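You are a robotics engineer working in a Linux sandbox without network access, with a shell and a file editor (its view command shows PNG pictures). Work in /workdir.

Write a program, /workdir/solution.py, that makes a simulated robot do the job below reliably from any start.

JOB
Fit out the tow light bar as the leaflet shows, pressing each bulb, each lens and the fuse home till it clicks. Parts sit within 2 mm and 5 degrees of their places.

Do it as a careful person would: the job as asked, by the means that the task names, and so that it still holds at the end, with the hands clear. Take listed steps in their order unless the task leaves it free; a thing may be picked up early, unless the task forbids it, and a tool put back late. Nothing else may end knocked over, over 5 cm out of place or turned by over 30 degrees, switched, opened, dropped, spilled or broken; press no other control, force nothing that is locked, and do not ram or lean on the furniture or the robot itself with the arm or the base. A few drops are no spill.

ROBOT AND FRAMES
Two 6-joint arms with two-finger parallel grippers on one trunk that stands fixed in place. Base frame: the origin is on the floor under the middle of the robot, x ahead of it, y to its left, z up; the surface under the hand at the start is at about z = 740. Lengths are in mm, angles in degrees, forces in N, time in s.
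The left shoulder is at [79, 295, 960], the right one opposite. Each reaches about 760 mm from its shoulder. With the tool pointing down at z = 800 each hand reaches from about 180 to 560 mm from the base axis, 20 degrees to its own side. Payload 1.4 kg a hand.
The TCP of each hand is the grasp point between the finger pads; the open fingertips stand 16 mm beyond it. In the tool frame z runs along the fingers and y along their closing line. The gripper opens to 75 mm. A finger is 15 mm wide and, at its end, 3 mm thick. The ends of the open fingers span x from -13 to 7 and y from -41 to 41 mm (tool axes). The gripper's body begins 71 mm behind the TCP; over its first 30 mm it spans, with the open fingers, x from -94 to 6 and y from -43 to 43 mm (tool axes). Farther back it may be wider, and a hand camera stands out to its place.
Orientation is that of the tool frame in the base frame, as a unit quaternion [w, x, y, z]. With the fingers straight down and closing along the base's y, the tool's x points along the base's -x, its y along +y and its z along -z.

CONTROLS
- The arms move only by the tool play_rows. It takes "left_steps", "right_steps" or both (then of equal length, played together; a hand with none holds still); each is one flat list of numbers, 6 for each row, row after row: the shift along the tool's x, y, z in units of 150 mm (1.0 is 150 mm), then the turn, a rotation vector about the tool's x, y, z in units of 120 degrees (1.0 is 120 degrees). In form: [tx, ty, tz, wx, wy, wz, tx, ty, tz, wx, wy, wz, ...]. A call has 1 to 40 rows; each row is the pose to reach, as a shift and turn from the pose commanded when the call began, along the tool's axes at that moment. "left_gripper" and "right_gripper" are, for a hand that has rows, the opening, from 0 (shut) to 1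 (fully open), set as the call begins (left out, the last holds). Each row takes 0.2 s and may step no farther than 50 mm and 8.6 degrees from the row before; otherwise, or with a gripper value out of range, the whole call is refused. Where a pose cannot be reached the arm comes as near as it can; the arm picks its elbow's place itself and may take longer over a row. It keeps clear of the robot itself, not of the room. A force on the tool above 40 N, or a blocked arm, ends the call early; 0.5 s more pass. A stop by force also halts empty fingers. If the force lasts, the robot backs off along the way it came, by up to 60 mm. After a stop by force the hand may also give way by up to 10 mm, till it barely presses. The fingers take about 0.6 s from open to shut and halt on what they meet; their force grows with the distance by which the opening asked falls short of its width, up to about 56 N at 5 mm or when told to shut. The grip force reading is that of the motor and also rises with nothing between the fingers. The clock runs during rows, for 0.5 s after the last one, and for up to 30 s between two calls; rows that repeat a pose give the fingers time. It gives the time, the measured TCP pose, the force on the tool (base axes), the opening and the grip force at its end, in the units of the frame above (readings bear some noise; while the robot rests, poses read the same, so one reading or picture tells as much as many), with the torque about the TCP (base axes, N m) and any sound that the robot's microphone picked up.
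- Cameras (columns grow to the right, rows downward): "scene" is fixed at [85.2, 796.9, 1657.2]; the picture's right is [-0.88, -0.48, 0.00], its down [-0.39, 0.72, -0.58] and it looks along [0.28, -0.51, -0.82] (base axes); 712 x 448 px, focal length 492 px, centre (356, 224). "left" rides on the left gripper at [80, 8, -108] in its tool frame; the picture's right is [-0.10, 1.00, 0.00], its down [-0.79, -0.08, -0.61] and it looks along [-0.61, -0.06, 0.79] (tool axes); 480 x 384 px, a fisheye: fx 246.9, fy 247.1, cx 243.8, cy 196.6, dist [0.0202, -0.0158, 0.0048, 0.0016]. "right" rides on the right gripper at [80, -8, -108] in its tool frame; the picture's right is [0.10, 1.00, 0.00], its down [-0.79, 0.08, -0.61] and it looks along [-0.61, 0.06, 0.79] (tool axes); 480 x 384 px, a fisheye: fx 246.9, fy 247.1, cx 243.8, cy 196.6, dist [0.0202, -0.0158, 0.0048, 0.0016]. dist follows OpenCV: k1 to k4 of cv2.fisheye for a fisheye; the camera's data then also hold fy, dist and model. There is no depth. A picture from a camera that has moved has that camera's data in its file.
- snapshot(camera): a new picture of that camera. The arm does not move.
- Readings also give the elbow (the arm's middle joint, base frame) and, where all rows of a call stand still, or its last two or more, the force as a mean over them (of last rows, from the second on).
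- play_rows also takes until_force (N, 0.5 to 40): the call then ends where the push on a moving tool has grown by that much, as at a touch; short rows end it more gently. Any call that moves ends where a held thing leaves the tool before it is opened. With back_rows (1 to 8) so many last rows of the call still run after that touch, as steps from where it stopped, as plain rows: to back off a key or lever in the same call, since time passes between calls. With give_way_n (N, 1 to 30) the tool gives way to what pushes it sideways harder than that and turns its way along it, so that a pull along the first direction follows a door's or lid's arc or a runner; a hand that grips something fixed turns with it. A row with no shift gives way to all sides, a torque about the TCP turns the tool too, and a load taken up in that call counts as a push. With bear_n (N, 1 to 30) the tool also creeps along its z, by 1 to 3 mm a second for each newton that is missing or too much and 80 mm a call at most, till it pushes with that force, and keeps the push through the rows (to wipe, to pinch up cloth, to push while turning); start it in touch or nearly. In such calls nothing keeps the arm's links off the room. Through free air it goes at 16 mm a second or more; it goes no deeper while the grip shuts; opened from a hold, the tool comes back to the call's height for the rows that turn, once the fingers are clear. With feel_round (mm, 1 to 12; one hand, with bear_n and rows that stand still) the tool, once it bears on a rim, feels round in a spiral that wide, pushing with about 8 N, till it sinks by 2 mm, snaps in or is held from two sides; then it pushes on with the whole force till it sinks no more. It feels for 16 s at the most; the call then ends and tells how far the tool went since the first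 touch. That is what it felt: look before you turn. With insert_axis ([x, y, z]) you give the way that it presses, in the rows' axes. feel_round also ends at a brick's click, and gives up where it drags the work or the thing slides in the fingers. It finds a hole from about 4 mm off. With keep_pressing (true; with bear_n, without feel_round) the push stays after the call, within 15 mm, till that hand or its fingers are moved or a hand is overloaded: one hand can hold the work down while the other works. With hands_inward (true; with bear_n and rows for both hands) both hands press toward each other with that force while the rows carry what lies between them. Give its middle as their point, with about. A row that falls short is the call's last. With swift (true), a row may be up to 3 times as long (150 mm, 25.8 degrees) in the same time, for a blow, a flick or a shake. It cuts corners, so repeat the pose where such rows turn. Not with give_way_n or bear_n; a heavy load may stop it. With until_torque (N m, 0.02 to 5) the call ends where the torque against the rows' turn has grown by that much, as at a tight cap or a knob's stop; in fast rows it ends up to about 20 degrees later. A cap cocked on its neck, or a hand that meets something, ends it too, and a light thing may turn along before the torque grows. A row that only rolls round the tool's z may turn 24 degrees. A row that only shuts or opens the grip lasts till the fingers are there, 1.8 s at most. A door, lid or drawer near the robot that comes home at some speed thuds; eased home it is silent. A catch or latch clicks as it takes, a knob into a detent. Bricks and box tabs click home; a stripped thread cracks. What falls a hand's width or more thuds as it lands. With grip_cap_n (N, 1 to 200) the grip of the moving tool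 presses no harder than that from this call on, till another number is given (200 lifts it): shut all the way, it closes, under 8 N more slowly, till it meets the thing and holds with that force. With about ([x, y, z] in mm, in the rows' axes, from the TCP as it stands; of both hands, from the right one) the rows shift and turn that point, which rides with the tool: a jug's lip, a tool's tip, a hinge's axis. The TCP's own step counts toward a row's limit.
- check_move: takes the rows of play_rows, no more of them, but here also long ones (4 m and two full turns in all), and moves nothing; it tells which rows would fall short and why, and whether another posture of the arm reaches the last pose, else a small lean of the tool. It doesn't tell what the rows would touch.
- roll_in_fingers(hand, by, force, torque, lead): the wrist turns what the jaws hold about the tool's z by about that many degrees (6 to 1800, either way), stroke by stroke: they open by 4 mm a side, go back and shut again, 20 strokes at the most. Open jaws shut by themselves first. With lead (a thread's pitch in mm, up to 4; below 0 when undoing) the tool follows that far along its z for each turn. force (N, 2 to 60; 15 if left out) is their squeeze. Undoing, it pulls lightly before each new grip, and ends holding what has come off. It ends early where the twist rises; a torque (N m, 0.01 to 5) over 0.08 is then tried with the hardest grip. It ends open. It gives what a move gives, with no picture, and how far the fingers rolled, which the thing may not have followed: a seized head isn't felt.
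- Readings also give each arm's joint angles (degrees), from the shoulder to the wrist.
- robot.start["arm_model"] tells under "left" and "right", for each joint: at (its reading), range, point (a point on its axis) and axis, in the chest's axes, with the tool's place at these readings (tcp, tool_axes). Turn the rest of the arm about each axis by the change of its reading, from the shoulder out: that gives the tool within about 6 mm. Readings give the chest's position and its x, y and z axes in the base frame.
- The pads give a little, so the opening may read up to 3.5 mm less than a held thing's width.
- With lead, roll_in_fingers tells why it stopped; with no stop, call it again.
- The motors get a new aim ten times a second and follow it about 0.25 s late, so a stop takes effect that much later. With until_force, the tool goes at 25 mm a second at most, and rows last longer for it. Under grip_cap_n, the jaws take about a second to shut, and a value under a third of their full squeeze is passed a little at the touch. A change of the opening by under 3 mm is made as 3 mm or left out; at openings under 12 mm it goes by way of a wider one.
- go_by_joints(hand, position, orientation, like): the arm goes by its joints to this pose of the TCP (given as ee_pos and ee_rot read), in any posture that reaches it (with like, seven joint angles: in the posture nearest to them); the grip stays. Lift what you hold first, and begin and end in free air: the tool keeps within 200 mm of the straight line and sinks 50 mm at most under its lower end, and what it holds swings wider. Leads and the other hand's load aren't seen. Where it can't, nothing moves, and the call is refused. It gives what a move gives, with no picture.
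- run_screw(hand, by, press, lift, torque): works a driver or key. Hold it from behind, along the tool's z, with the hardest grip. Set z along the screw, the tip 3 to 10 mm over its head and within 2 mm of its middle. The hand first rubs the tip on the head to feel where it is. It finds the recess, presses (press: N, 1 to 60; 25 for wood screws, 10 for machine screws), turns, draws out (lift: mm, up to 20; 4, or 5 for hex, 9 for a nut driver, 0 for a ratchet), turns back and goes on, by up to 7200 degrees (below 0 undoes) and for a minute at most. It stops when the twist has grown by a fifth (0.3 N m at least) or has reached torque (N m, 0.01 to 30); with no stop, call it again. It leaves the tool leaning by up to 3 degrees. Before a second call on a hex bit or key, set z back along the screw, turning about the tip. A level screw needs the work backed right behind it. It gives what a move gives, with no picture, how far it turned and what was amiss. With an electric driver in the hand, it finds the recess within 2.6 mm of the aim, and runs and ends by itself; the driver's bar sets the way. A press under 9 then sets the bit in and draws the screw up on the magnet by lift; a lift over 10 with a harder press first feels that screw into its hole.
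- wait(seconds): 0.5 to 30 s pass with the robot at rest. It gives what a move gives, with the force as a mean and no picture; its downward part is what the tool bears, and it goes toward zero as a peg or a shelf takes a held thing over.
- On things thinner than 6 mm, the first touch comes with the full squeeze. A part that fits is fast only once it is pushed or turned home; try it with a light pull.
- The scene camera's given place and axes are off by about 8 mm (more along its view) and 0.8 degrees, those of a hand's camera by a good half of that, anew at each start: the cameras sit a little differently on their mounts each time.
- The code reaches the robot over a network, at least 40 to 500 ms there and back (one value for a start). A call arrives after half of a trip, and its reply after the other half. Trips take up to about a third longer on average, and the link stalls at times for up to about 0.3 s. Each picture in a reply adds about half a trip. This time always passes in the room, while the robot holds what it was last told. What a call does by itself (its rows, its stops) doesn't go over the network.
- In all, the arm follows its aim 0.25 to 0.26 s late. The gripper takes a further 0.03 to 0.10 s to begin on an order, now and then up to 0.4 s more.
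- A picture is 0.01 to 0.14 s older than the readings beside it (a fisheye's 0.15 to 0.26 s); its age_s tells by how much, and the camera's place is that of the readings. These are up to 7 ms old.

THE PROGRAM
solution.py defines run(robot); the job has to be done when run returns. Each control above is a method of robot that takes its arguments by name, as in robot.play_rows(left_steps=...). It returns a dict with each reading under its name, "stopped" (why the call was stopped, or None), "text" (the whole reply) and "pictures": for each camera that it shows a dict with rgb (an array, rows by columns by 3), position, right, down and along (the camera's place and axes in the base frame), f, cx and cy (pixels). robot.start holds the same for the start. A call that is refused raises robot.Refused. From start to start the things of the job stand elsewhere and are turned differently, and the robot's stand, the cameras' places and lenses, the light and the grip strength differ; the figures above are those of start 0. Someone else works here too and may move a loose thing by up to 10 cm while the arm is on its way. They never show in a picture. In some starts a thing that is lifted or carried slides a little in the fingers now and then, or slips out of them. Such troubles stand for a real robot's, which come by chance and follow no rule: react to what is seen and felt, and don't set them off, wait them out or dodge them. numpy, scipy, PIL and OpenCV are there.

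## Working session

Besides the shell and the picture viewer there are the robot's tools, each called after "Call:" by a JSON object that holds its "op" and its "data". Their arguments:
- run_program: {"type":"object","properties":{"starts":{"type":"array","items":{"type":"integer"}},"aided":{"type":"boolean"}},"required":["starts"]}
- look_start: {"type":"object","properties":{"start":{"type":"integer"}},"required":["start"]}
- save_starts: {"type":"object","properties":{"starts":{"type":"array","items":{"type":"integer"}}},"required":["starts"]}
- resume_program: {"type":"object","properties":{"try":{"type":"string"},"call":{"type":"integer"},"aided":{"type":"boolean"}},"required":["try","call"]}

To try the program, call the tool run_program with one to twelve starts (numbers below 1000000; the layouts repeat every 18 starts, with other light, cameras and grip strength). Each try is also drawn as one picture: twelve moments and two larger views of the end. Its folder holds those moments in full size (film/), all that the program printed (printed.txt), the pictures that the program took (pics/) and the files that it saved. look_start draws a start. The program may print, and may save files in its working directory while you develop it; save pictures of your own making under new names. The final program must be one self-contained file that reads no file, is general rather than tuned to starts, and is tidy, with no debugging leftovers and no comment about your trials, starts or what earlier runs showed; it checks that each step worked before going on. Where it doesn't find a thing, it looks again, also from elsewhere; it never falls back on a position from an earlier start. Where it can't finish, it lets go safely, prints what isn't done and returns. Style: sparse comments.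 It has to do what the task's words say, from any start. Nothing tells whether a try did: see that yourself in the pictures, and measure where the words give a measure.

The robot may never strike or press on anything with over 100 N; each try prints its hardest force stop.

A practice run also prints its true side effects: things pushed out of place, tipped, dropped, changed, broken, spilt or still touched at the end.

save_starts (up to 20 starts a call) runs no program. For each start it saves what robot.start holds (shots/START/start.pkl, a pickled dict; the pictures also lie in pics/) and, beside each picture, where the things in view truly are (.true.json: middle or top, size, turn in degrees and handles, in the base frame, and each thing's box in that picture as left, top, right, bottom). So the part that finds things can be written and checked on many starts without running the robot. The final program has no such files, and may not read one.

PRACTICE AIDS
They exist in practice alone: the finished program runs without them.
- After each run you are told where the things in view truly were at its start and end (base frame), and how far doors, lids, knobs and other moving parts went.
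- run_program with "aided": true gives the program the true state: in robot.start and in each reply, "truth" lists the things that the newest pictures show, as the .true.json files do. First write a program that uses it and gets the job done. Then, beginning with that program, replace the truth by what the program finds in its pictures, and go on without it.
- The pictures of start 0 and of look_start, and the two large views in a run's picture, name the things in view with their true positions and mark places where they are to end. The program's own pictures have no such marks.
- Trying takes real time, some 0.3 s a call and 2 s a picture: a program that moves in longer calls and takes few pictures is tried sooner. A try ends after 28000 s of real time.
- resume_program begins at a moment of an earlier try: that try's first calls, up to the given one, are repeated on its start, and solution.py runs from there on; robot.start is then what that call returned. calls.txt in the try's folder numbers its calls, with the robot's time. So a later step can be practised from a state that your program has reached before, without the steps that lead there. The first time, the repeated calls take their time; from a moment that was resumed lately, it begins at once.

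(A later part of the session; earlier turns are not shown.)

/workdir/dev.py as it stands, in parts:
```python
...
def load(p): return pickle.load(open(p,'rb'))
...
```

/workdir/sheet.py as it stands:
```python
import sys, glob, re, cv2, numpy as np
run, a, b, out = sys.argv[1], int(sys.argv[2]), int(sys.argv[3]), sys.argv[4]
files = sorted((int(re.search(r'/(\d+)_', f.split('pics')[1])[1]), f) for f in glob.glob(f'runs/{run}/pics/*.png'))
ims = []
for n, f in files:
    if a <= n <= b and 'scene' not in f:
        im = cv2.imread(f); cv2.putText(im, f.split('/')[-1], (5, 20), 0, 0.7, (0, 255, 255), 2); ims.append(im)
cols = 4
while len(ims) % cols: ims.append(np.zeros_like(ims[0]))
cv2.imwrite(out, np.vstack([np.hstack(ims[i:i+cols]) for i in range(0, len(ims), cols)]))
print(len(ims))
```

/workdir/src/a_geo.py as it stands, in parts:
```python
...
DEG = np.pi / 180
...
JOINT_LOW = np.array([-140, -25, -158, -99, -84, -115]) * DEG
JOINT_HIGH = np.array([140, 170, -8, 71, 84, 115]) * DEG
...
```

Call:
{"op": "run_program", "data": {"starts": [401,402,403,404,405,406,407,408,409,410,411,412], "aided": true}}

```text
start 401: the program ran to its end; ended at 1256 s after 585 calls; force stops 0; side effects: none; picture: runs/035_start401/film.png
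truly, at the start (base frame, mm): reflector cup middle [301.0, 120.0, 748.0], turned -136.0 degrees; reflector cup middle [250.0, 298.0, 748.0], turned 86.0 degrees; reflector cup middle [319.0, -305.0, 748.0], turned 146.0 degrees; reflector cup middle [626.0, 257.0, 748.0], turned 90.0 degrees; reflector cup middle [323.0, -214.0, 748.0], turned 75.0 degrees; push-in bulb middle [258.0, 202.0, 751.0], turned 50.0 degrees; amber beehive lens middle [417.0, -480.0, 768.0], turned -15.0 degrees; push-in bulb middle [422.0, 118.0, 751.0], turned -74.0 degrees; red beehive lens middle [306.0, -115.0, 768.0], turned -8.0 degrees; push-in bulb middle [442.0, -332.0, 751.0], turned 121.0 degrees; white beehive lens middle [396.0, -401.0, 768.0], turned -9.0 degrees; push-in bulb middle [563.0, -134.0, 751.0], turned -108.0 degrees; red beehive lens middle [576.0, -431.0, 768.0], turned 80.0 degrees; push-in bulb middle [436.0, 43.0, 751.0], turned 113.0 degrees; amber beehive lens middle [452.0, 352.0, 768.0], turned -156.0 degrees; green fuse middle [586.0, -201.0, 744.0], turned -1.0 degrees
truly, at the end (base frame, mm): reflector cup middle [510.0, -65.0, 788.0], turned -166.0 degrees; reflector cup middle [273.0, -218.0, 762.0], turned 0.0 degrees; reflector cup middle [510.0, -150.0, 788.0], turned 161.0 degrees; reflector cup middle [510.0, 20.0, 788.0], turned 63.0 degrees; reflector cup middle [510.0, -234.0, 788.0], turned 60.0 degrees; push-in bulb middle [258.0, 202.0, 751.0], turned 50.0 degrees; amber beehive lens middle [417.0, -480.0, 768.0], turned -15.0 degrees; push-in bulb middle [422.0, 118.0, 751.0], turned -74.0 degrees; red beehive lens middle [306.0, -115.0, 768.0], turned -8.0 degrees; push-in bulb middle [442.0, -332.0, 751.0], turned 121.0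 degrees; white beehive lens middle [396.0, -401.0, 768.0], turned -9.0 degrees; push-in bulb middle [563.0, -134.0, 751.0], turned -108.0 degrees; red beehive lens middle [576.0, -431.0, 768.0], turned 80.0 degrees; push-in bulb middle [436.0, 43.0, 751.0], turned 113.0 degrees; amber beehive lens middle [452.0, 352.0, 768.0], turned -156.0 degrees; green fuse middle [586.0, -201.0, 744.0], turned -1.0 degrees
Stopped: no cup could be fitted
Not fitted: cup 5, bulb 1, bulb 2, bulb 3, bulb 4, bulb 5, white lens 3, red lens 2, red lens 4, amber lens 1, amber lens 5, fuse

start 402: the program ran to its end; ended at 1662 s after 953 calls; force stops 0; side effects: none; picture: runs/035_start402/film.png
truly, at the start (base frame, mm): reflector cup middle [314.0, 269.0, 748.0], turned -140.0 degrees; reflector cup middle [602.0, 434.0, 748.0], turned 167.0 degrees; reflector cup middle [563.0, -367.0, 748.0], turned -9.0 degrees; reflector cup middle [464.0, 410.0, 748.0], turned 28.0 degrees; reflector cup middle [626.0, -280.0, 748.0], turned -21.0 degrees; push-in bulb middle [307.0, 50.0, 751.0], turned 121.0 degrees; amber beehive lens middle [342.0, -186.0, 768.0], turned 171.0 degrees; push-in bulb middle [353.0, 84.0, 751.0], turned 178.0 degrees; red beehive lens middle [523.0, 259.0, 768.0], turned 21.0 degrees; push-in bulb middle [313.0, -31.0, 751.0], turned 47.0 degrees; white beehive lens middle [299.0, -272.0, 768.0], turned 162.0 degrees; push-in bulb middle [302.0, 203.0, 751.0], turned 117.0 degrees; red beehive lens middle [657.0, -456.0, 768.0], turned -63.0 degrees; push-in bulb middle [629.0, -1.0, 751.0], turned 33.0 degrees; amber beehive lens middle [614.0, 246.0, 768.0], turned -67.0 degrees; green fuse middle [367.0, -90.0, 744.0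], turned 140.0 degrees
truly, at the end (base frame, mm): amber beehive lens middle [560.0, -185.0, 809.0], turned 171.0 degrees; red beehive lens middle [560.0, 70.0, 809.0], turned 108.0 degrees; white beehive lens middle [560.0, -15.0, 809.0], turned -150.0 degrees; red beehive lens middle [560.0, -100.0, 809.0], turned -28.0 degrees; amber beehive lens middle [560.0, 155.0, 809.0], turned -96.0 degrees; green fuse middle [523.0, -263.0, 797.0], turned 90.0 degrees
All parts are fitted.

start 403: the program ran to its end; ended at 2471 s after 1177 calls; force stops 0; side effects: none; picture: runs/035_start403/film.png
truly, at the start (base frame, mm): reflector cup middle [588.0, 252.0, 748.0], turned -57.0 degrees; reflector cup middle [335.0, 139.0, 748.0], turned 87.0 degrees; reflector cup middle [273.0, -473.0, 748.0], turned -152.0 degrees; reflector cup middle [292.0, 320.0, 748.0], turned -57.0 degrees; reflector cup middle [444.0, -447.0, 748.0], turned 87.0 degrees; push-in bulb middle [354.0, -75.0, 751.0], turned 104.0 degrees; amber beehive lens middle [243.0, -346.0, 768.0], turned 68.0 degrees; push-in bulb middle [250.0, 26.0, 751.0], turned -59.0 degrees; red beehive lens middle [578.0, 40.0, 768.0], turned 125.0 degrees; push-in bulb middle [267.0, -129.0, 751.0], turned -148.0 degrees; white beehive lens middle [351.0, -407.0, 768.0], turned 96.0 degrees; push-in bulb middle [259.0, -69.0, 751.0], turned -52.0 degrees; red beehive lens middle [606.0, -413.0, 768.0], turned -37.0 degrees; push-in bulb middle [407.0, -249.0, 751.0], turned 120.0 degrees; amber beehive lens middle [415.0, 203.0, 768.0], turned 152.0 degrees; green fuse middle [314.0, 25.0, 744.0], turned -13.0 degrees
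truly, at the end (base frame, mm): reflector cup middle [510.0, -15.0, 789.0], turned -49.0 degrees; amber beehive lens middle [510.0, -185.0, 809.0], turned 158.0 degrees; red beehive lens middle [510.0, 70.0, 809.0], turned 95.0 degrees; white beehive lens middle [351.0, -407.0, 768.0], turned 96.0 degrees; push-in bulb middle [467.0, -31.0, 803.0], turned -162.0 degrees; red beehive lens middle [510.0, -100.0, 809.0], turned 5.0 degrees; amber beehive lens middle [510.0, 155.0, 809.0], turned 152.0 degrees; green fuse middle [510.0, -260.0, 797.0], turned -90.0 degrees
All parts are fitted.

start 404: the program ran to its end; ended at 2843 s after 1518 calls; force stops 0; side effects: none; picture: runs/035_start404/film.png
truly, at the start (base frame, mm): reflector cup middle [612.0, 418.0, 748.0], turned -75.0 degrees; reflector cup middle [389.0, 368.0, 748.0], turned -67.0 degrees; reflector cup middle [687.0, -168.0, 748.0], turned -158.0 degrees; reflector cup middle [624.0, 570.0, 748.0], turned -71.0 degrees; reflector cup middle [532.0, -360.0, 748.0], turned -35.0 degrees; push-in bulb middle [622.0, 106.0, 751.0], turned 66.0 degrees; amber beehive lens middle [423.0, -336.0, 768.0], turned -1.0 degrees; push-in bulb middle [485.0, 33.0, 751.0], turned 115.0 degrees; red beehive lens middle [467.0, 345.0, 768.0], turned -88.0 degrees; push-in bulb middle [363.0, 52.0, 751.0], turned 146.0 degrees; white beehive lens middle [376.0, -190.0, 768.0], turned -66.0 degrees; push-in bulb middle [640.0, 309.0, 751.0], turned 34.0 degrees; red beehive lens middle [340.0, 197.0, 768.0], turned -72.0 degrees; push-in bulb middle [519.0, -225.0, 751.0], turned -142.0 degrees; amber beehive lens middle [371.0, 522.0, 768.0], turned 93.0 degrees; green fuse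 middle [336.0, -21.0, 744.0], turned -74.0 degrees
truly, at the end (base frame, mm): amber beehive lens middle [560.0, -35.0, 809.0], turned 27.0 degrees; red beehive lens middle [560.0, 220.0, 809.0], turned -115.0 degrees; white beehive lens middle [560.0, 135.0, 809.0], turned -23.0 degrees; red beehive lens middle [560.0, 50.0, 809.0], turned -85.0 degrees; amber beehive lens middle [560.0, 305.0, 809.0], turned 63.0 degrees
All parts are fitted.

start 405: the program ran to its end; ended at 2212 s after 1064 calls; force stops 0; side effects: none; picture: runs/035_start405/film.png
truly, at the start (base frame, mm): reflector cup middle [336.0, 501.0, 748.0], turned 96.0 degrees; reflector cup middle [398.0, 377.0, 748.0], turned 148.0 degrees; reflector cup middle [503.0, -269.0, 748.0], turned 52.0 degrees; reflector cup middle [623.0, 543.0, 748.0], turned 37.0 degrees; reflector cup middle [685.0, -355.0, 748.0], turned 7.0 degrees; push-in bulb middle [492.0, 44.0, 751.0], turned -48.0 degrees; amber beehive lens middle [267.0, -218.0, 768.0], turned 85.0 degrees; push-in bulb middle [392.0, 133.0, 751.0], turned 25.0 degrees; red beehive lens middle [612.0, 395.0, 768.0], turned 24.0 degrees; push-in bulb middle [398.0, 269.0, 751.0], turned -176.0 degrees; white beehive lens middle [398.0, -306.0, 768.0], turned 163.0 degrees; push-in bulb middle [349.0, -167.0, 751.0], turned 135.0 degrees; red beehive lens middle [455.0, -181.0, 768.0], turned 8.0 degrees; push-in bulb middle [602.0, -242.0, 751.0], turned 13.0 degrees; amber beehive lens middle [292.0, 199.0, 768.0], turned -144.0 degrees; green fuse middle [331.0, -49.0, 744.0], turned -61.0 degrees
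truly, at the end (base frame, mm): amber beehive lens middle [560.0, 255.0, 809.0], turned 161.0 degrees; red beehive lens middle [560.0, 170.0, 809.0], turned -8.0 degrees; white beehive lens middle [560.0, 85.0, 809.0], turned -164.0 degrees; red beehive lens middle [560.0, 0.0, 809.0], turned -44.0 degrees; amber beehive lens middle [560.0, -85.0, 809.0], turned 172.0 degrees; green fuse middle [560.0, -160.0, 797.0], turned -90.0 degrees
All parts are fitted.

start 406: the program ran to its end; ended at 1752 s after 725 calls; force stops 0; side effects: none; picture: runs/035_start406/film.png
truly, at the start (base frame, mm): reflector cup middle [663.0, 480.0, 748.0], turned -118.0 degrees; reflector cup middle [517.0, 601.0, 748.0], turned 6.0 degrees; reflector cup middle [427.0, -243.0, 748.0], turned -81.0 degrees; reflector cup middle [286.0, 483.0, 748.0], turned -115.0 degrees; reflector cup middle [685.0, -177.0, 748.0], turned 137.0 degrees; push-in bulb middle [435.0, 451.0, 751.0], turned -57.0 degrees; amber beehive lens middle [589.0, -313.0, 768.0], turned 42.0 degrees; push-in bulb middle [311.0, 59.0, 751.0], turned -152.0 degrees; red beehive lens middle [312.0, 226.0, 768.0], turned -61.0 degrees; push-in bulb middle [392.0, -154.0, 751.0], turned -170.0 degrees; white beehive lens middle [308.0, -242.0, 768.0], turned -101.0 degrees; push-in bulb middle [243.0, 102.0, 751.0], turned 123.0 degrees; red beehive lens middle [488.0, -175.0, 768.0], turned -178.0 degrees; push-in bulb middle [383.0, 361.0, 751.0], turned -87.0 degrees; amber beehive lens middle [526.0, 404.0, 768.0], turned -122.0 degrees; green fuse middle [299.0, -63.0, 744.0], turned 150.0 degrees
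truly, at the end (base frame, mm): reflector cup middle [754.0, 536.0, 748.0], turned -85.0 degrees; reflector cup middle [510.0, 50.0, 788.0], turned -53.0 degrees; reflector cup middle [510.0, -36.0, 788.0], turned -66.0 degrees; reflector cup middle [510.0, 219.0, 788.0], turned -175.0 degrees; reflector cup middle [510.0, 135.0, 788.0], turned 167.0 degrees; push-in bulb middle [435.0, 451.0, 751.0], turned -57.0 degrees; amber beehive lens middle [589.0, -313.0, 768.0], turned 42.0 degrees; push-in bulb middle [311.0, 59.0, 751.0], turned -152.0 degrees; red beehive lens middle [312.0, 226.0, 768.0], turned -61.0 degrees; push-in bulb middle [392.0, -154.0, 751.0], turned -170.0 degrees; white beehive lens middle [308.0, -242.0, 768.0], turned -101.0 degrees; push-in bulb middle [243.0, 102.0, 751.0], turned 123.0 degrees; red beehive lens middle [488.0, -175.0, 768.0], turned -178.0 degrees; push-in bulb middle [383.0, 361.0, 751.0], turned -87.0 degrees; amber beehive lens middle [526.0, 404.0, 768.0], turned -122.0 degrees; green fuse middle [299.0, -63.0, 744.0], turned 150.0 degrees
Stopped: no cup could be fitted
Not fitted: cup 5, bulb 1, bulb 2, bulb 3, bulb 4, bulb 5, white lens 3, red lens 2, red lens 4, amber lens 1, amber lens 5, fuse

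start 407: the program ran to its end; ended at 2776 s after 1436 calls; force stops 0; side effects: none; picture: runs/035_start407/film.png
truly, at the start (base frame, mm): reflector cup middle [509.0, 115.0, 748.0], turned 9.0 degrees; reflector cup middle [296.0, 0.0, 748.0], turned -87.0 degrees; reflector cup middle [380.0, -562.0, 748.0], turned -29.0 degrees; reflector cup middle [391.0, 161.0, 748.0], turned -113.0 degrees; reflector cup middle [479.0, -624.0, 748.0], turned -82.0 degrees; push-in bulb middle [258.0, -311.0, 751.0], turned -158.0 degrees; amber beehive lens middle [257.0, -478.0, 768.0], turned 123.0 degrees; push-in bulb middle [411.0, -3.0, 751.0], turned -148.0 degrees; red beehive lens middle [276.0, -156.0, 768.0], turned -90.0 degrees; push-in bulb middle [587.0, -175.0, 751.0], turned -26.0 degrees; white beehive lens middle [487.0, -475.0, 768.0], turned 80.0 degrees; push-in bulb middle [416.0, -372.0, 751.0], turned 147.0 degrees; red beehive lens middle [704.0, -466.0, 768.0], turned -62.0 degrees; push-in bulb middle [255.0, -253.0, 751.0], turned 173.0 degrees; amber beehive lens middle [512.0, 200.0, 768.0], turned 119.0 degrees; green fuse middle [354.0, -148.0, 744.0], turned -85.0 degrees
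truly, at the end (base frame, mm): reflector cup middle [510.0, -81.0, 788.0], turned 32.0 degrees; reflector cup middle [511.0, 5.0, 788.0], turned -117.0 degrees; amber beehive lens middle [510.0, -335.0, 809.0], turned -169.0 degrees; push-in bulb middle [491.0, -122.0, 791.0], turned -61.0 degrees; white beehive lens middle [510.0, -165.0, 809.0], turned 170.0 degrees; red beehive lens middle [510.0, -250.0, 809.0], turned -52.0 degrees; push-in bulb middle [510.0, 5.0, 806.0], turned -157.0 degrees; amber beehive lens middle [169.0, 99.0, 763.0], turned 173.0 degrees; scrap tray middle [422.0, 865.0, 755.0], turned -90.0 degrees
Stopped: no amber lens could be fitted
Not fitted: amber lens 5, fuse

start 408: the program ran to its end; ended at 647 s after 320 calls; force stops 0; side effects: lb cup on the floor; picture: runs/035_start408/film.png
truly, at the start (base frame, mm): reflector cup middle [491.0, 408.0, 748.0], turned 21.0 degrees; reflector cup middle [322.0, 18.0, 748.0], turned -88.0 degrees; reflector cup middle [177.0, -196.0, 748.0], turned 18.0 degrees; reflector cup middle [585.0, 445.0, 748.0], turned 47.0 degrees; reflector cup middle [286.0, -159.0, 748.0], turned 25.0 degrees; push-in bulb middle [279.0, 169.0, 751.0], turned 95.0 degrees; amber beehive lens middle [704.0, -403.0, 768.0], turned 162.0 degrees; push-in bulb middle [440.0, -86.0, 751.0], turned 59.0 degrees; red beehive lens middle [312.0, 385.0, 768.0], turned 94.0 degrees; push-in bulb middle [294.0, -57.0, 751.0], turned 161.0 degrees; white beehive lens middle [345.0, -453.0, 768.0], turned 17.0 degrees; push-in bulb middle [208.0, 94.0, 751.0], turned -137.0 degrees; red beehive lens middle [514.0, -299.0, 768.0], turned -18.0 degrees; push-in bulb middle [289.0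, 243.0, 751.0], turned 136.0 degrees; amber beehive lens middle [610.0, 186.0, 768.0], turned -155.0 degrees; green fuse middle [419.0, -312.0, 744.0], turned 30.0 degrees
truly, at the end (base frame, mm): reflector cup middle [510.0, 205.0, 788.0], turned 69.0 degrees; push-in bulb middle [279.0, 169.0, 751.0], turned 95.0 degrees; amber beehive lens middle [704.0, -403.0, 768.0], turned 162.0 degrees; red beehive lens middle [312.0, 385.0, 768.0], turned 94.0 degrees; push-in bulb middle [294.0, -57.0, 751.0], turned 161.0 degrees; white beehive lens middle [347.0, -458.0, 768.0], turned 21.0 degrees; push-in bulb middle [208.0, 94.0, 751.0], turned -137.0 degrees; red beehive lens middle [514.0, -299.0, 768.0], turned -18.0 degrees; push-in bulb middle [289.0, 243.0, 751.0], turned 136.0 degrees; amber beehive lens middle [610.0, 186.0, 768.0], turned -155.0 degrees; green fuse middle [419.0, -312.0, 744.0], turned 30.0 degrees
Stopped: right arm: stopped in row 3 (right hand): the arm was blocked (hand on something outside); the commanded pose is now the measured one
Not fitted: cup 2, bulb 1, bulb 2, bulb 3, bulb 4, bulb 5, white lens 3, red lens 2, red lens 4, amber lens 1, amber lens 5, fuse
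Not parked: right arm: stopped in row 20 (right hand): the arm was blocked; the commanded pose is now the measured one

start 409: the program ran to its end; ended at 1764 s after 951 calls; force stops 0; side effects: none; picture: runs/035_start409/film.png
truly, at the start (base frame, mm): reflector cup middle [680.0, 345.0, 748.0], turned -139.0 degrees; reflector cup middle [360.0, 404.0, 748.0], turned -78.0 degrees; reflector cup middle [370.0, -255.0, 748.0], turned 179.0 degrees; reflector cup middle [269.0, 227.0, 748.0], turned 13.0 degrees; reflector cup middle [560.0, -473.0, 748.0], turned 160.0 degrees; push-in bulb middle [559.0, 292.0, 751.0], turned -164.0 degrees; amber beehive lens middle [454.0, -501.0, 768.0], turned 174.0 degrees; push-in bulb middle [342.0, -140.0, 751.0], turned -91.0 degrees; red beehive lens middle [590.0, 422.0, 768.0], turned -108.0 degrees; push-in bulb middle [334.0, 77.0, 751.0], turned -82.0 degrees; white beehive lens middle [677.0, -220.0, 768.0], turned -38.0 degrees; push-in bulb middle [360.0, 143.0, 751.0], turned -165.0 degrees; red beehive lens middle [442.0, -271.0, 768.0], turned 154.0 degrees; push-in bulb middle [613.0, 91.0, 751.0], turned -158.0 degrees; amber beehive lens middle [451.0, 296.0, 768.0], turned 93.0 degrees; green fuse middle [553.0, -372.0, 744.0], turned 90.0 degrees
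truly, at the end (base frame, mm): reflector cup middle [561.0, 70.0, 788.0], turned 153.0 degrees; reflector cup middle [560.0, 155.0, 788.0], turned -109.0 degrees; reflector cup middle [560.0, -100.0, 788.0], turned 178.0 degrees; reflector cup middle [560.0, -15.0, 788.0], turned -32.0 degrees; reflector cup middle [560.0, -185.0, 788.0], turned -170.0 degrees; push-in bulb middle [560.0, -185.0, 806.0], turned 6.0 degrees; amber beehive lens middle [454.0, -501.0, 768.0], turned 174.0 degrees; push-in bulb middle [560.0, -15.0, 806.0], turned -158.0 degrees; red beehive lens middle [590.0, 422.0, 768.0], turned -108.0 degrees; push-in bulb middle [560.0, -93.0, 805.0], turned -175.0 degrees; white beehive lens middle [677.0, -220.0, 768.0], turned -38.0 degrees; push-in bulb middle [560.0, 155.0, 806.0], turned 165.0 degrees; red beehive lens middle [442.0, -271.0, 768.0], turned 154.0 degrees; push-in bulb middle [236.0, 171.0, 751.0], turned 121.0 degrees; amber beehive lens middle [451.0, 296.0, 768.0], turned 93.0 degrees; green fuse middle [553.0, -372.0, 744.0], turned 90.0 degrees
Stopped: no bulb could be fitted
Not fitted: bulb 2, bulb 4, white lens 3, red lens 2, red lens 4, amber lens 1, amber lens 5, fuse

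start 410: the program ran to its end; ended at 1529 s after 611 calls; force stops 0; side effects: none; picture: runs/035_start410/film.png
truly, at the start (base frame, mm): reflector cup middle [657.0, 323.0, 748.0], turned 119.0 degrees; reflector cup middle [325.0, 380.0, 748.0], turned -70.0 degrees; reflector cup middle [474.0, -269.0, 748.0], turned 21.0 degrees; reflector cup middle [479.0, 230.0, 748.0], turned -150.0 degrees; reflector cup middle [278.0, -273.0, 748.0], turned -92.0 degrees; push-in bulb middle [383.0, -279.0, 751.0], turned -124.0 degrees; amber beehive lens middle [495.0, -411.0, 768.0], turned 41.0 degrees; push-in bulb middle [336.0, 134.0, 751.0], turned -177.0 degrees; red beehive lens middle [572.0, 265.0, 768.0], turned -47.0 degrees; push-in bulb middle [336.0, -57.0, 751.0], turned 89.0 degrees; white beehive lens middle [515.0, -530.0, 768.0], turned 83.0 degrees; push-in bulb middle [492.0, 55.0, 751.0], turned -142.0 degrees; red beehive lens middle [304.0, -152.0, 768.0], turned 42.0 degrees; push-in bulb middle [393.0, -158.0, 751.0], turned -109.0 degrees; amber beehive lens middle [415.0, 337.0, 768.0], turned 60.0 degrees; green fuse middle [635.0, -89.0, 744.0], turned 156.0 degrees
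truly, at the end (base frame, mm): reflector cup middle [560.0, -15.0, 788.0], turned 86.0 degrees; reflector cup middle [560.0, 155.0, 788.0], turned -102.0 degrees; reflector cup middle [560.0, -185.0, 788.0], turned 32.0 degrees; reflector cup middle [560.0, 70.0, 788.0], turned -164.0 degrees; reflector cup middle [421.0, 219.0, 762.0], turned -30.0 degrees; push-in bulb middle [383.0, -279.0, 751.0], turned -124.0 degrees; amber beehive lens middle [495.0, -411.0, 768.0], turned 41.0 degrees; push-in bulb middle [336.0, 134.0, 751.0], turned -177.0 degrees; red beehive lens middle [572.0, 265.0, 768.0], turned -47.0 degrees; push-in bulb middle [336.0, -57.0, 751.0], turned 89.0 degrees; white beehive lens middle [515.0, -530.0, 768.0], turned 83.0 degrees; push-in bulb middle [492.0, 55.0, 751.0], turned -142.0 degrees; red beehive lens middle [304.0, -152.0, 768.0], turned 42.0 degrees; push-in bulb middle [393.0, -158.0, 751.0], turned -109.0 degrees; amber beehive lens middle [415.0, 337.0, 768.0], turned 60.0 degrees; green fuse middle [318.0, -377.0, 744.0], turned 102.0 degrees
Stopped: no cup could be fitted
Not fitted: cup 2, bulb 1, bulb 2, bulb 3, bulb 4, bulb 5, white lens 3, red lens 2, red lens 4, amber lens 1, amber lens 5, fuse

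start 411: the program ran to its end; ended at 1515 s after 663 calls; force stops 0; side effects: none; picture: runs/035_start411/film.png
truly, at the start (base frame, mm): reflector cup middle [471.0, 193.0, 748.0], turned -3.0 degrees; reflector cup middle [234.0, 72.0, 748.0], turned -160.0 degrees; reflector cup middle [295.0, -305.0, 748.0], turned -64.0 degrees; reflector cup middle [663.0, 189.0, 748.0], turned 18.0 degrees; reflector cup middle [574.0, -243.0, 748.0], turned 99.0 degrees; push-in bulb middle [433.0, 46.0, 751.0], turned -25.0 degrees; amber beehive lens middle [256.0, -533.0, 768.0], turned 158.0 degrees; push-in bulb middle [441.0, -182.0, 751.0], turned 90.0 degrees; red beehive lens middle [291.0, -129.0, 768.0], turned -31.0 degrees; push-in bulb middle [574.0, 12.0, 751.0], turned 135.0 degrees; white beehive lens middle [660.0, -453.0, 768.0], turned -115.0 degrees; push-in bulb middle [411.0, -303.0, 751.0], turned -87.0 degrees; red beehive lens middle [396.0, -509.0, 768.0], turned 165.0 degrees; push-in bulb middle [392.0, 165.0, 751.0], turned -108.0 degrees; amber beehive lens middle [341.0, 320.0, 768.0], turned 93.0 degrees; green fuse middle [328.0, -14.0, 744.0], turned 91.0 degrees
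truly, at the end (base frame, mm): reflector cup middle [510.0, 20.0, 788.0], turned 26.0 degrees; reflector cup middle [509.0, -150.0, 788.0], turned 124.0 degrees; reflector cup middle [510.0, -236.0, 788.0], turned -79.0 degrees; reflector cup middle [476.0, 257.0, 761.0], turned 150.0 degrees; reflector cup middle [510.0, -65.0, 788.0], turned 131.0 degrees; push-in bulb middle [430.0, 44.0, 751.0], turned -104.0 degrees; amber beehive lens middle [256.0, -533.0, 768.0], turned 158.0 degrees; red beehive lens middle [291.0, -129.0, 768.0], turned -31.0 degrees; push-in bulb middle [574.0, 12.0, 751.0], turned 135.0 degrees; white beehive lens middle [432.0, -137.0, 774.0], turned -85.0 degrees; push-in bulb middle [411.0, -303.0, 751.0], turned -87.0 degrees; red beehive lens middle [396.0, -509.0, 768.0], turned 165.0 degrees; push-in bulb middle [392.0, 165.0, 751.0], turned -108.0 degrees; amber beehive lens middle [341.0, 320.0, 768.0], turned 93.0 degrees; green fuse middle [328.0, -14.0, 744.0], turned 91.0 degrees
Stopped: no cup could be fitted
Not fitted: cup 5, bulb 1, bulb 2, bulb 3, bulb 4, bulb 5, white lens 3, red lens 2, red lens 4, amber lens 1, amber lens 5, fuse

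start 412: the program ran to its end; ended at 2476 s after 1372 calls; force stops 0; side effects: none; picture: runs/035_start412/film.png
truly, at the start (base frame, mm): reflector cup middle [242.0, 43.0, 748.0], turned 47.0 degrees; reflector cup middle [477.0, 69.0, 748.0], turned -15.0 degrees; reflector cup middle [566.0, -625.0, 748.0], turned 172.0 degrees; reflector cup middle [649.0, -111.0, 748.0], turned 173.0 degrees; reflector cup middle [579.0, -714.0, 748.0], turned 118.0 degrees; push-in bulb middle [298.0, -402.0, 751.0], turned -146.0 degrees; amber beehive lens middle [225.0, -562.0, 768.0], turned -85.0 degrees; push-in bulb middle [576.0, -308.0, 751.0], turned 20.0 degrees; red beehive lens middle [584.0, 88.0, 768.0], turned 43.0 degrees; push-in bulb middle [441.0, -145.0, 751.0], turned -62.0 degrees; white beehive lens middle [339.0, -625.0, 768.0], turned 33.0 degrees; push-in bulb middle [480.0, -584.0, 751.0], turned 41.0 degrees; red beehive lens middle [414.0, -508.0, 768.0], turned -1.0 degrees; push-in bulb middle [341.0, -493.0, 751.0], turned 14.0 degrees; amber beehive lens middle [206.0, -120.0, 768.0], turned 174.0 degrees; green fuse middle [576.0, -142.0, 744.0], turned 62.0 degrees
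truly, at the end (base frame, mm): reflector cup middle [483.0, -221.0, 792.0], turned 119.0 degrees; amber beehive lens middle [510.0, -95.0, 809.0], turned -12.0 degrees; push-in bulb middle [576.0, -308.0, 751.0], turned 20.0 degrees; red beehive lens middle [510.0, -180.0, 809.0], turned 82.0 degrees; white beehive lens middle [339.0, -625.0, 768.0], turned 33.0 degrees; red beehive lens middle [510.0, -350.0, 809.0], turned 28.0 degrees; amber beehive lens middle [510.0, -435.0, 809.0], turned 38.0 degrees; green fuse middle [552.0, -162.0, 744.0], turned 108.0 degrees; scrap tray middle [422.0, 765.0, 755.0], turned -90.0 degrees; bulb block middle [393.0, -287.0, 749.0], turned -90.0 degrees
Stopped: no fuse could be fitted
Not fitted: fuse
```

```bash
cd /workdir && cp bak/final_b.py solution.py; for s in 401 402 403 404 405 406 407 408 409 410 411 412; do echo "== $s"; grep "TROUBLE\|OUTCOME" runs/035_start$s/log.txt | sed 's/TROUBLE //; s/; the commanded pose.*//' | cut -c1-110 | awk '{k=$0; sub(/^[0-9]+ /,"",k); if(k==p){n++} else {if(n) printf " (x%d)", n+1; printf "\n%s", $0; n=0}; p=k} END{if(n) printf " (x%d)", n+1; print ""}' | tr '\n' ';' | cut -c1-1500; echo; done
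```

```text
== 401
;198 SABOTAGE cup 5 [-27.7 36.8 110.3];200 lost the cup;210 OUTCOME cup 5 found;212 the cup is no longer there (x3);279 no cup is in sight and in reach (x7);

== 402
;237 SABOTAGE cup 3 [-1.2 0.4 98.1];239 lost the cup;242 OUTCOME cup 3 done;329 SABOTAGE bulb 1 [-31.7 2.4 111.4];331 lost the bulb;342 OUTCOME bulb 1 found;355 SABOTAGE bulb 1 [-17.3 14.8 111.0];357 lost the bulb;368 OUTCOME bulb 1 found;448 the bulb is no longer there;657 SABOTAGE red lens 4 [-8.4 20.7 110.4];659 lost the red lens;708 OUTCOME red lens 4 searched;724 SABOTAGE red lens 2 [1.7 3.7 109.3];726 lost the red lens;741 OUTCOME red lens 2 done;900 SABOTAGE fuse [-38.2 -3.2 112.9];902 lost the fuse;952 OUTCOME fuse missing;

== 403
;261 the cup is not between the fingers as it should be;290 SABOTAGE cup 3 [-21.8 -15.0 110.5];292 lost the cup;303 OUTCOME cup 3 found;303 no cup is in sight and in reach;353 the cup is no longer there;363 no cup is in sight and in reach;571 SABOTAGE bulb 3 [0.2 -0.8 100.3];573 lost the bulb;583 bulb 3 is not home;597 OUTCOME bulb 3 found;642 SABOTAGE bulb 3 [-41.4 -14.6 114.1];644 lost the bulb;696 OUTCOME bulb 3 missing;892 SABOTAGE red lens 2 [0.8 1.9 105.2];894 lost the red lens;909 OUTCOME red lens 2 done;925 SABOTAGE amber lens 5 [0.9 -1.7 103.1];927 lost the amber lens;941 OUTCOME amber lens 5 done;1028 SABOTAGE fuse [-9.6 -17.7 113.5];1030 lost the fuse;1041 OUTCOME fuse found;1060 left arm: held back (x2);

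== 404
;261 SABOTAGE cup 4 [-18.4 -30.9 112.6];263 lost the cup;275 OUTCOME cup 4 found;277 the cup is no longer there (x2);303 no cup is in sight and in reach;354 the cup is no longer there;377 the fingers do not get round the part;484 cup 4 is not home;523 the cup has turned or slipped in the fingers;724 SABOTAGE bulb 5 [0.1 -2.1 84.5];726 lost the bulb;736 bulb 5 is not home;750 OUTCOME bulb 5 found;783 SABOTAGE bulb 5 [-8.8 16.0 110.2];785 lost the bulb;796 OUTCOME bulb 5 found;879 left arm: held back (x2);996 no room to take the bulb this way;1022 left arm: held back;1157 SABOTAGE red lens 2 [1.8 0.6 82.8];1159 lost the red lens;1174 OUTCOME red lens 2 done;1186 SABOTAGE red lens 4 [-33.5 -18.9 110.6];1188 lost the red lens;1199 OUTCOME red lens 4 found;1243 no red lens is in sight and in reach;1461 SABOTAGE fuse [-24.6 -26.7 111.1];1463 lost the fuse;1517 OUTCOME fuse missing;

== 405
;240 SABOTAGE cup 5 [-1.8 -0.4 85.9];242 lost the cup;246 OUTCOME cup 5 done;382 SABOTAGE bulb 2 [1.5 0.2 97.0];384 lost the bulb;395 bulb 2 is not home;410 OUTCOME bulb 2 found;447 SABOTAGE bulb 2 [-0.3 -0.8 90.2];449 lost the bulb;463 OUTCOME bulb 2 done;550 left arm: stopped in row 4 (left hand): the held thing left the tool;551 lost the bulb;711 SABOTAGE red lens 4 [-1.0 -1.0 92.2];713 lost the red lens;727 OUTCOME red lens 4 done;742 SABOTAGE red lens 2 [-1.9 -1.1 97.3];744 lost the red lens;775 red lens 2 is not home;791 OUTCOME red lens 2 found;952 SABOTAGE fuse [-9.5 29.7 117.2];954 lost the fuse;965 OUTCOME fuse found;974 right arm: stopped in row 6 (right hand): the held thing left the tool;976 lost the fuse;1005 right arm: stopped in row 6 (right hand): the held thing left the tool;1007 lost the fuse;

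== 406
;155 the cup is not between the fingers as it should be (x2);234 no cup is in sight and in reach (x11);

== 407
;228 SABOTAGE cup 2 [-36.9 -1.0 115.7];230 lost the cup;239 OUTCOME cup 2 found;241 the cup is no longer there;306 the cup is not between the fingers as it should be;443 SABOTAGE bulb 1 [-15.3 -4.5 114.0];445 lost the bulb;458 OUTCOME bulb 1 found;475 SABOTAGE bulb 4 [0.0 1.4 73.0];477 lost the bulb;491 bulb 4 is not home;553 OUTCOME bulb 4 missing;737 SABOTAGE red lens 2 [-0.6 1.2 109.3];739 lost the red lens;754 OUTCOME red lens 2 done;768 SABOTAGE amber lens 5 [-22.2 -47.2 115.7];770 lost the amber lens;781 OUTCOME amber lens 5 found;794 right arm: stopped in row 6 (right hand): the held thing left the tool;796 lost the amber lens;851 the amber lens has turned or slipped in the fingers;911 no amber lens is in sight and in reach (x12);

== 408
;211 SABOTAGE cup 2 [-10.8 -48.0 111.7];213 lost the cup;265 OUTCOME cup 2 searched;267 right arm: stopped in row 4 (right hand): the arm was blocked;270 right arm: stopped in row 19 (right hand): the arm was blocked;273 right arm: stopped in row 20 (right hand): the arm was blocked;275 right arm: stopped in row 6 (right hand): the arm was blocked;279 right arm: stopped in row 12 (right hand): the arm was blocked (x2);284 right arm: stopped in row 4 (right hand): the arm was blocked (x2);286 right arm: stopped in row 4 (right hand): the arm was blocked (hand on something outside);289 right arm: stopped in row 16 (right hand): the arm was blocked;291 right arm: stopped in row 2 (right hand): the arm was blocked;293 right arm: stopped in row 12 (right hand): the arm was blocked;305 right arm: stopped in row 19 (right hand): the arm was blocked;307 right arm: stopped in row 2 (right hand): the arm was blocked;309 right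 arm: stopped in row 10 (right hand): the arm was blocked;311 right arm: stopped in row 2 (right hand): the arm was blocked;313 right arm: stopped in row 10 (right hand): the arm was blocked;315 right arm: stopped in row 6 (right hand): the arm was blocked;316 right arm: stopped in row 3 (right hand): the arm was blocked;317 right arm: stopped in row 4 (right hand): the arm was blocked (hand on something outside);318 right arm: stopped in row 2 (right hand): the arm was blocked (hand on something outside);319 right arm: stopped in row 3 (right hand): the arm was bl

== 409
;120 the fingers do not get round the part;248 SABOTAGE cup 4 [4.5 -2.5 65.0];250 lost the cup;258 cup 4 is not home;272 OUTCOME cup 4 found;404 SABOTAGE bulb 2 [-13.4 6.4 112.8];406 lost the bulb;417 bulb 2 is not home;431 OUTCOME bulb 2 found;470 SABOTAGE bulb 1 [-22.1 19.4 114.2];472 lost the bulb;484 OUTCOME bulb 1 found;621 bulb 2 is not home;647 the fingers do not get round the part;706 left arm: held back (x5);883 the bulb is no longer there;912 left arm: held back;938 the bulb is no longer there;

== 410
;254 SABOTAGE cup 2 [-7.0 14.1 113.2];256 lost the cup;267 OUTCOME cup 2 found;307 the cup is not between the fingers as it should be;352 the cup is no longer there;365 no cup is in sight and in reach;411 the cup is no longer there;423 no cup is in sight and in reach;468 the cup is no longer there;483 no cup is in sight and in reach (x3);

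== 411
;207 SABOTAGE cup 5 [-16.9 -10.2 115.8];209 lost the cup;258 OUTCOME cup 5 searched;293 the cup is no longer there;304 no cup is in sight and in reach (x2);396 the cup is no longer there;409 no cup is in sight and in reach;472 right arm: stopped in row 14 (right hand): the held thing left the tool;474 lost the cup;484 no cup is in sight and in reach (x4);

== 412
;210 SABOTAGE cup 3 [-21.0 46.2 116.7];212 lost the cup;266 OUTCOME cup 3 missing;380 SABOTAGE bulb 5 [-14.3 38.5 119.9];382 lost the bulb;393 OUTCOME bulb 5 found;408 SABOTAGE bulb 5 [0.3 1.0 106.8];410 lost the bulb;423 bulb 5 is not home;440 OUTCOME bulb 5 found;626 SABOTAGE red lens 4 [-0.6 -1.0 98.3];628 lost the red lens;655 red lens 4 is not home;670 OUTCOME red lens 4 found;684 SABOTAGE red lens 4 [-3.6 -0.6 97.4];686 lost the red lens;697 red lens 4 is not home;715 OUTCOME red lens 4 found;734 right arm: held back;739 right arm: stopped in row 4 (right hand): the held thing left the tool;740 lost the fuse;797 no red lens is in sight and in reach;976 right arm: held back;984 right arm: stopped in row 7 (right hand): the held thing left the tool;985 lost the fuse;997 no fuse is in sight and in reach (x4);1175 right arm: held back (x2);1223 right arm: stopped in row 10 (right hand): the arm was blocked (hand on something outside);1235 the fuse is no longer there;1245 no fuse is in sight and in reach (x3);
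```

```bash
cd /workdir && grep -h insocket runs/035_*/log.txt | cut -d' ' -f3- | tr '\n' ';'; echo; grep -h " pivot" runs/035_*/log.txt | awk '{print $NF}' | sort -n | tail -8 | tr '\n' ' '; python an50.py bulb | head -7
```

```text
55.53 [-8.0 -2.9] 0.40 1.30;58.60 [-7.6 -7.1] 0.11 0.80;47.35 [-0.5 -3.7] 0.09 1.00;50.55 [-1.5 0.6] 0.03 0.33;49.08 [-5.0 -4.0] 0.16 2.57;48.63 [-4.9 -4.6] 0.13 0.86;44.30 [2.7 2.3] 0.74 0.30;50.63 [-4.7 -3.3] 0.19 1.54;50.49 [-7.1 -4.4] 0.38 1.52;48.06 [-1.3 -6.0] 0.19 1.49;45.17 [-0.4 1.6] 0.14 2.39;48.64 [-4.0 -4.9] 0.12 0.40;53.87 [-7.5 -6.4] 0.19 1.72;52.73 [-8.5 -8.2] 0.10 0.30;49.47 [-6.0 -0.5] 0.18 0.69;44.33 [2.6 1.7] 0.65 0.21;47.54 [-3.3 -3.5] 0.15 0.17;53.48 [-6.4 -2.1] 0.24 0.11;48.60 [-2.5 -0.3] 0.17 0.48;50.33 [-5.8 -3.1] 0.37 2.56;52.20 [-5.5 -8.3] 0.19 0.89;46.77 [-7.3 -4.5] 0.13 1.11;57.01 [-6.7 -2.3] 0.12 0.27;53.38 [-5.5 -1.0] 0.33 2.89;45.20 [-0.7 -3.5] 0.27 2.82;53.66 [0.2 2.9] 1.13 3.37;49.85 [-6.1 -7.0] 0.21 1.68;41.51 [-0.8 -3.2] 0.29 1.08;47.56 [-3.2 -3.1] 0.33 1.52;51.66 [-9.1 -4.3] 0.08 0.52;
-1.19 -0.22 -0.12 0.15 1.50 1.88 1.97 2.43 32 1 [1]
40 15 [14  1]
48 60 [52  7  0  1]
56 59 [50  7  2]
64 29 [24  4  1]
72 8 [4 3 1]
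023_start21 316 bulb 4 left 77.0 3.78 0 [0.6 -0.1 45.7] 0.30 [(124, 0.4)] []
```

```bash
cd /workdir && awk '$1>=135 && $1<=240' runs/035_start406/log.txt | grep -v " step\| bar " | cut -c1-150; python tr.py 035_start406 144 158 | cut -c1-170
```

```text
137 held [0.0 -0.1 0.1] [0.0 0.0 -0.1]
143 held [-0.2 0.2 0.2] [-0.1 0.1 0.1]
143 end [0.7 0.5 44.8] 0.00
148 seated [-0.3 0.0 -0.4] -5.43 0.63 1.13
148 MOVE cup [149.6 345.2 13.7] left 1.29 cup 5 40.00
150 hover 4.04 49.46
150 take [3.2 -0.8 -1.6] 4.04 49.46
154 at [0.0 -0.1 -0.0]
155 width 0.00
155 TROUBLE the cup is not between the fingers as it should be
170 MOVE cup [174.7 -310.9 15.0] right 1.72 cup 3 40.00
174 hover 4.34 44.68
174 take [-0.4 -0.7 -2.7] 4.34 44.68
177 at [-0.6 0.1 -0.2]
178 width 42.30
181 held [-0.5 -0.1 0.4] [-0.2 -0.6 0.1]
185 held [-0.0 0.1 0.2] [0.1 0.6 -0.1]
190 touch [0.0 0.0] [-0.1 0.5 51.9] 2.50
192 held [-0.1 0.0 0.4] [0.0 0.3 -0.0]
202 held [0.0 0.0 -0.0] [-0.1 0.4 0.1]
202 end [-0.6 -0.5 44.9] 0.50
207 seated [-0.1 -0.7 -0.1] -0.17 0.75 1.86
207 MOVE cup [223.8 395.2 14.0] left 63.09 [-95.0 -420.0 14.0] 55.00
211 hover 3.93 26.98
211 take [1.9 2.3 -2.4] 3.93 26.98
220 at [0.4 -0.3 0.6]
221 width 0.00
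221 TROUBLE the cup is not between the fingers as it should be
234 TROUBLE no cup is in sight and in reach
144 l [0.2 0.3 52.8] [0.2 0.2] true  [-1 0 53] 0 F [-0.3 -0.1 -0.2] w 42.1   
145 l [-0.0 0.6 52.8] [0.2 0.3] true  [0 0 47] 0 F [-0.7 0.6 0.2] w 54.1   
146 l [-4.5 2.9 84.2]  true cup [0 0 47] 0 F [0.2 0.8 -0.4] w 54.1   
147 l [-3.2 2.0 130.9]  true cup [0 0 47] 0 F [0.0 0.2 0.7] w 54.1   
148 snapshot bar 183 0.66 [0.1 0.1 0.5] | seated [-0.3 0.0 -0.4] -5.43 0.63 1.13 | MOVE cup [149.6 345.2 13.7] left 1.29 cup 5 40.00
149 l [143.1 344.3 91.4]  true cup [153 345 7] 0 F [-0.3 1.1 0.8] w 75.0   
150 snapshot bar 0 0.00 [0.0 0.0 0.0] | hover 4.04 49.46 | take [3.2 -0.8 -1.6] 4.04 49.46
151 l [149.0 344.3 79.3]  true cup [153 345 7] 0 F [-2.5 -1.5 0.6] w 55.0   
152 l [147.7 343.0 47.2]  true cup [227 396 7] 0 F [-0.3 0.3 0.3] w 52.0   
153 l [148.6 342.9 20.4]  true cup [227 396 7] 0 F [0.0 0.6 0.3] w 52.0   
154 l [148.0 342.9 18.3]  true cup [227 396 7] 0 F [1.2 0.8 -0.3] w 52.0   at [0.0 -0.1 -0.0]
155 l [147.7 342.4 15.7]  true cup [227 396 7] 0 F [0.0 -0.5 0.1] w 0.0   width 0.00 | TROUBLE the cup is not betw
156 l [147.6 343.3 16.4]  true cup [227 396 7] 0 F [-0.2 -0.3 -0.7] w 0.0   
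157 l [147.7 343.0 16.3]  true cup [227 396 7] 0 F [-0.2 0.1 -0.5] w 10.0   
158 l [146.1 342.6 40.6]  true cup [227 396 7] 0 F [1.3 0.5 0.3] w 10.0   
```

```bash
cd /workdir && python tr.py 035_start406 209 224 | cut -c1-170; python sheet.py 035_start406 215 228 /tmp/s1.png; python - <<'EOF'
from dev import *
ST=load('runs/035_start406/states.pkl')
print(ST[219]['base'][:3,3], ST[219]['left']['q']/DEG, ST[219]['left']['base'][:3,3]);print(JOINT_LOW/DEG,JOINT_HIGH/DEG)
print(ST[219]['left']['pose'])
EOF
cat src/a_geo.py | sed -n 75,147p
```

```text
209 r [-317.0 -703.7 225.1]  true whi [-202 -377 27] 0 F [0.3 -0.5 -0.1] w 54.3   
210 l [206.0 391.0 94.0]  true cup [227 396 7] 0 F [-3.5 -1.6 -0.9] w 74.8   
211 snapshot bar 0 0.00 [0.0 0.0 0.0] | hover 3.93 26.98 | take [1.9 2.3 -2.4] 3.93 26.98
212 l [207.0 391.9 72.5]  true cup [227 396 7] 0 F [-2.6 -0.5 0.2] w 54.8   
213 l [210.2 393.9 51.5]  true cup [227 396 7] 0 F [-1.2 0.1 0.7] w 51.8   
214 l [209.7 393.6 49.8]  true cup [227 396 7] 0 F [0.8 0.2 -0.7] w 51.8   
215 l [210.2 392.5 48.2]  true cup [227 396 7] 0 F [2.9 0.5 -0.1] w 51.8   
216 l [206.9 392.9 43.3]  true cup [227 396 7] 0 F [-0.3 -1.2 0.0] w 51.8   
217 l [209.5 393.9 49.6]  true cup [227 396 7] 0 F [-0.1 -1.0 0.1] w 51.8   
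218 l [208.5 393.2 21.3]  true cup [227 396 7] 0 F [-0.5 -0.5 0.4] w 51.8   
219 l [209.5 393.3 20.6]  true cup [227 396 7] 0 F [-1.3 -0.4 1.0] w 51.8   
220 l [209.2 392.6 19.9]  true cup [227 396 7] 0 F [0.4 0.9 -0.2] w 51.8   at [0.4 -0.3 0.6]
221 l [208.9 393.0 17.7]  true cup [244 401 7] 0 F [-0.6 0.4 -0.1] w 0.0   width 0.00 | TROUBLE the cup is not betw
222 l [207.9 393.8 16.8]  true cup [244 401 7] 0 F [-0.5 0.1 -0.2] w 0.0   
223 l [208.4 393.6 18.0]  true cup [244 401 7] 0 F [-0.5 0.6 -0.3] w 10.0   
224 l [207.9 393.5 42.4]  true cup [244 401 7] 0 F [-0.9 0.0 0.9] w 10.0   

4
[-510.76 -136.81 -744.65] [ 18.47   3.56 -12.29 -27.96  -0.86   3.  ] [ 60.1 300.  960. ]
[-140.  -25. -158.  -99.  -84. -115.] [140. 170.  -8.  71.  84. 115.]
[[ -0.55  -0.26   0.79 209.49]
 [ -0.15   0.97   0.21 393.34]
 [ -0.82  -0.    -0.57  20.61]
 [  0.     0.     0.     1.  ]]


def circle(radius, n, z=0.0):
    a = np.linspace(0, 2 * np.pi, n, endpoint=False)
    return np.c_[radius * np.cos(a), radius * np.sin(a), np.full(n, z)]


def corners(xs, ys, zs):
    return np.array(list(itertools.product(xs, ys, zs)), float)


# -------------------------------------------------------------- kinematics

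SHOULDER, UPPER_ARM, FOREARM, WRIST, TOOL_X, TOOL_Z = 20.0, 264.0, 252.25, 74.0, 44.0, 166.3
JOINT_LOW = np.array([-140, -25, -158, -99, -84, -115]) * DEG
JOINT_HIGH = np.array([140, 170, -8, 71, 84, 115]) * DEG
JOINT_STIFFNESS = np.array([80, 80, 80, 10, 10, 10]) * 1000.0


def chain(q):
    """Tool pose, joint points and joint axes, from the shoulder's upright axis."""
    swivel, side, roll = q[..., 0], q[..., 4, None], q[..., 5, None]
    out = np.stack([np.cos(swivel), np.sin(swivel), 0 * swivel], -1)
    left = np.cross(UP, out)
    slope = np.cumsum(q[..., 1:4], axis=-1)[..., None]
    links = np.cos(slope) * out[..., None, :] + np.sin(slope) * UP
    shoulder = SHOULDER * out
    elbow = shoulder + UPPER_ARM * links[..., 0, :]
    wrist = elbow + FOREARM * links[..., 1, :]
    hub = wrist + WRIST * links[..., 2, :]
    hinge = np.cross(links[..., 2, :], left)
    z = np.cos(side) * links[..., 2, :] + np.sin(side) * left
    x = -np.cos(roll) * hinge - np.sin(roll) * np.cross(z, hinge)
    pose = frame(np.stack([x, np.cross(z, x), z], -1), hub + TOOL_X * x + TOOL_Z * z)
    points = np.stack([0 * out, shoulder, elbow, wrist, hub, hub], -2)
    axes = np.stack([0 * out + UP, -left, -left, -left, np.cross(links[..., 2, :], left), z], -2)
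    return pose, points, axes


def joints_for(T):
    """Joint angles for tool poses; a pose out of reach gets a straight elbow."""
    x, z = T[..., :3, 0], T[..., :3, 2]
    hub = T[..., :3, 3] - TOOL_X * x - TOOL_Z * z
    swivel = np.arctan2(hub[..., 1], hub[..., 0])
    out = np.stack([np.cos(swivel), np.sin(swivel), 0 * swivel], -1)
    left = np.cross(UP, out)
    last = np.arctan2(z[..., 2], dot(z, out))
    last = wrap(last + np.pi / 2) - np.pi / 2
    hinge = -np.sin(last)[..., None] * out + np.cos(last)[..., None] * UP
    reach = dot(hub, out) - WRIST * np.cos(last) - SHOULDER
    rise = hub[..., 2] - WRIST * np.sin(last)
    cosine = (reach ** 2 + rise ** 2 - UPPER_ARM ** 2 - FOREARM ** 2) / (2 * UPPER_ARM * FOREARM)
    bend = np.arccos(np.clip(cosine, -1, 1))
    first = np.arctan2(rise, reach) + np.arctan2(FOREARM * np.sin(bend), UPPER_ARM + FOREARM * np.cos(bend))
    side = np.arcsin(np.clip(dot(z, left), -1, 1))
    roll = np.arctan2(-dot(x, np.cross(z, hinge)), -dot(x, hinge))
    return np.stack([swivel, first, -bend, last - first + bend, side, roll], -1)


def joint_room(q):
    return np.minimum(q - JOINT_LOW, JOINT_HIGH - q).min(axis=-1)


def jacobian(q, point):
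    _, points, axes = chain(q)
    return np.vstack([np.cross(axes, point - points).T, axes.T])


TUCKED = joints_for(frame(tool_axes(0.0, 10 * DEG), (300, 0, 10)))


def tucked(swivel):
    return np.r_[swivel, TUCKED[1:]]
```

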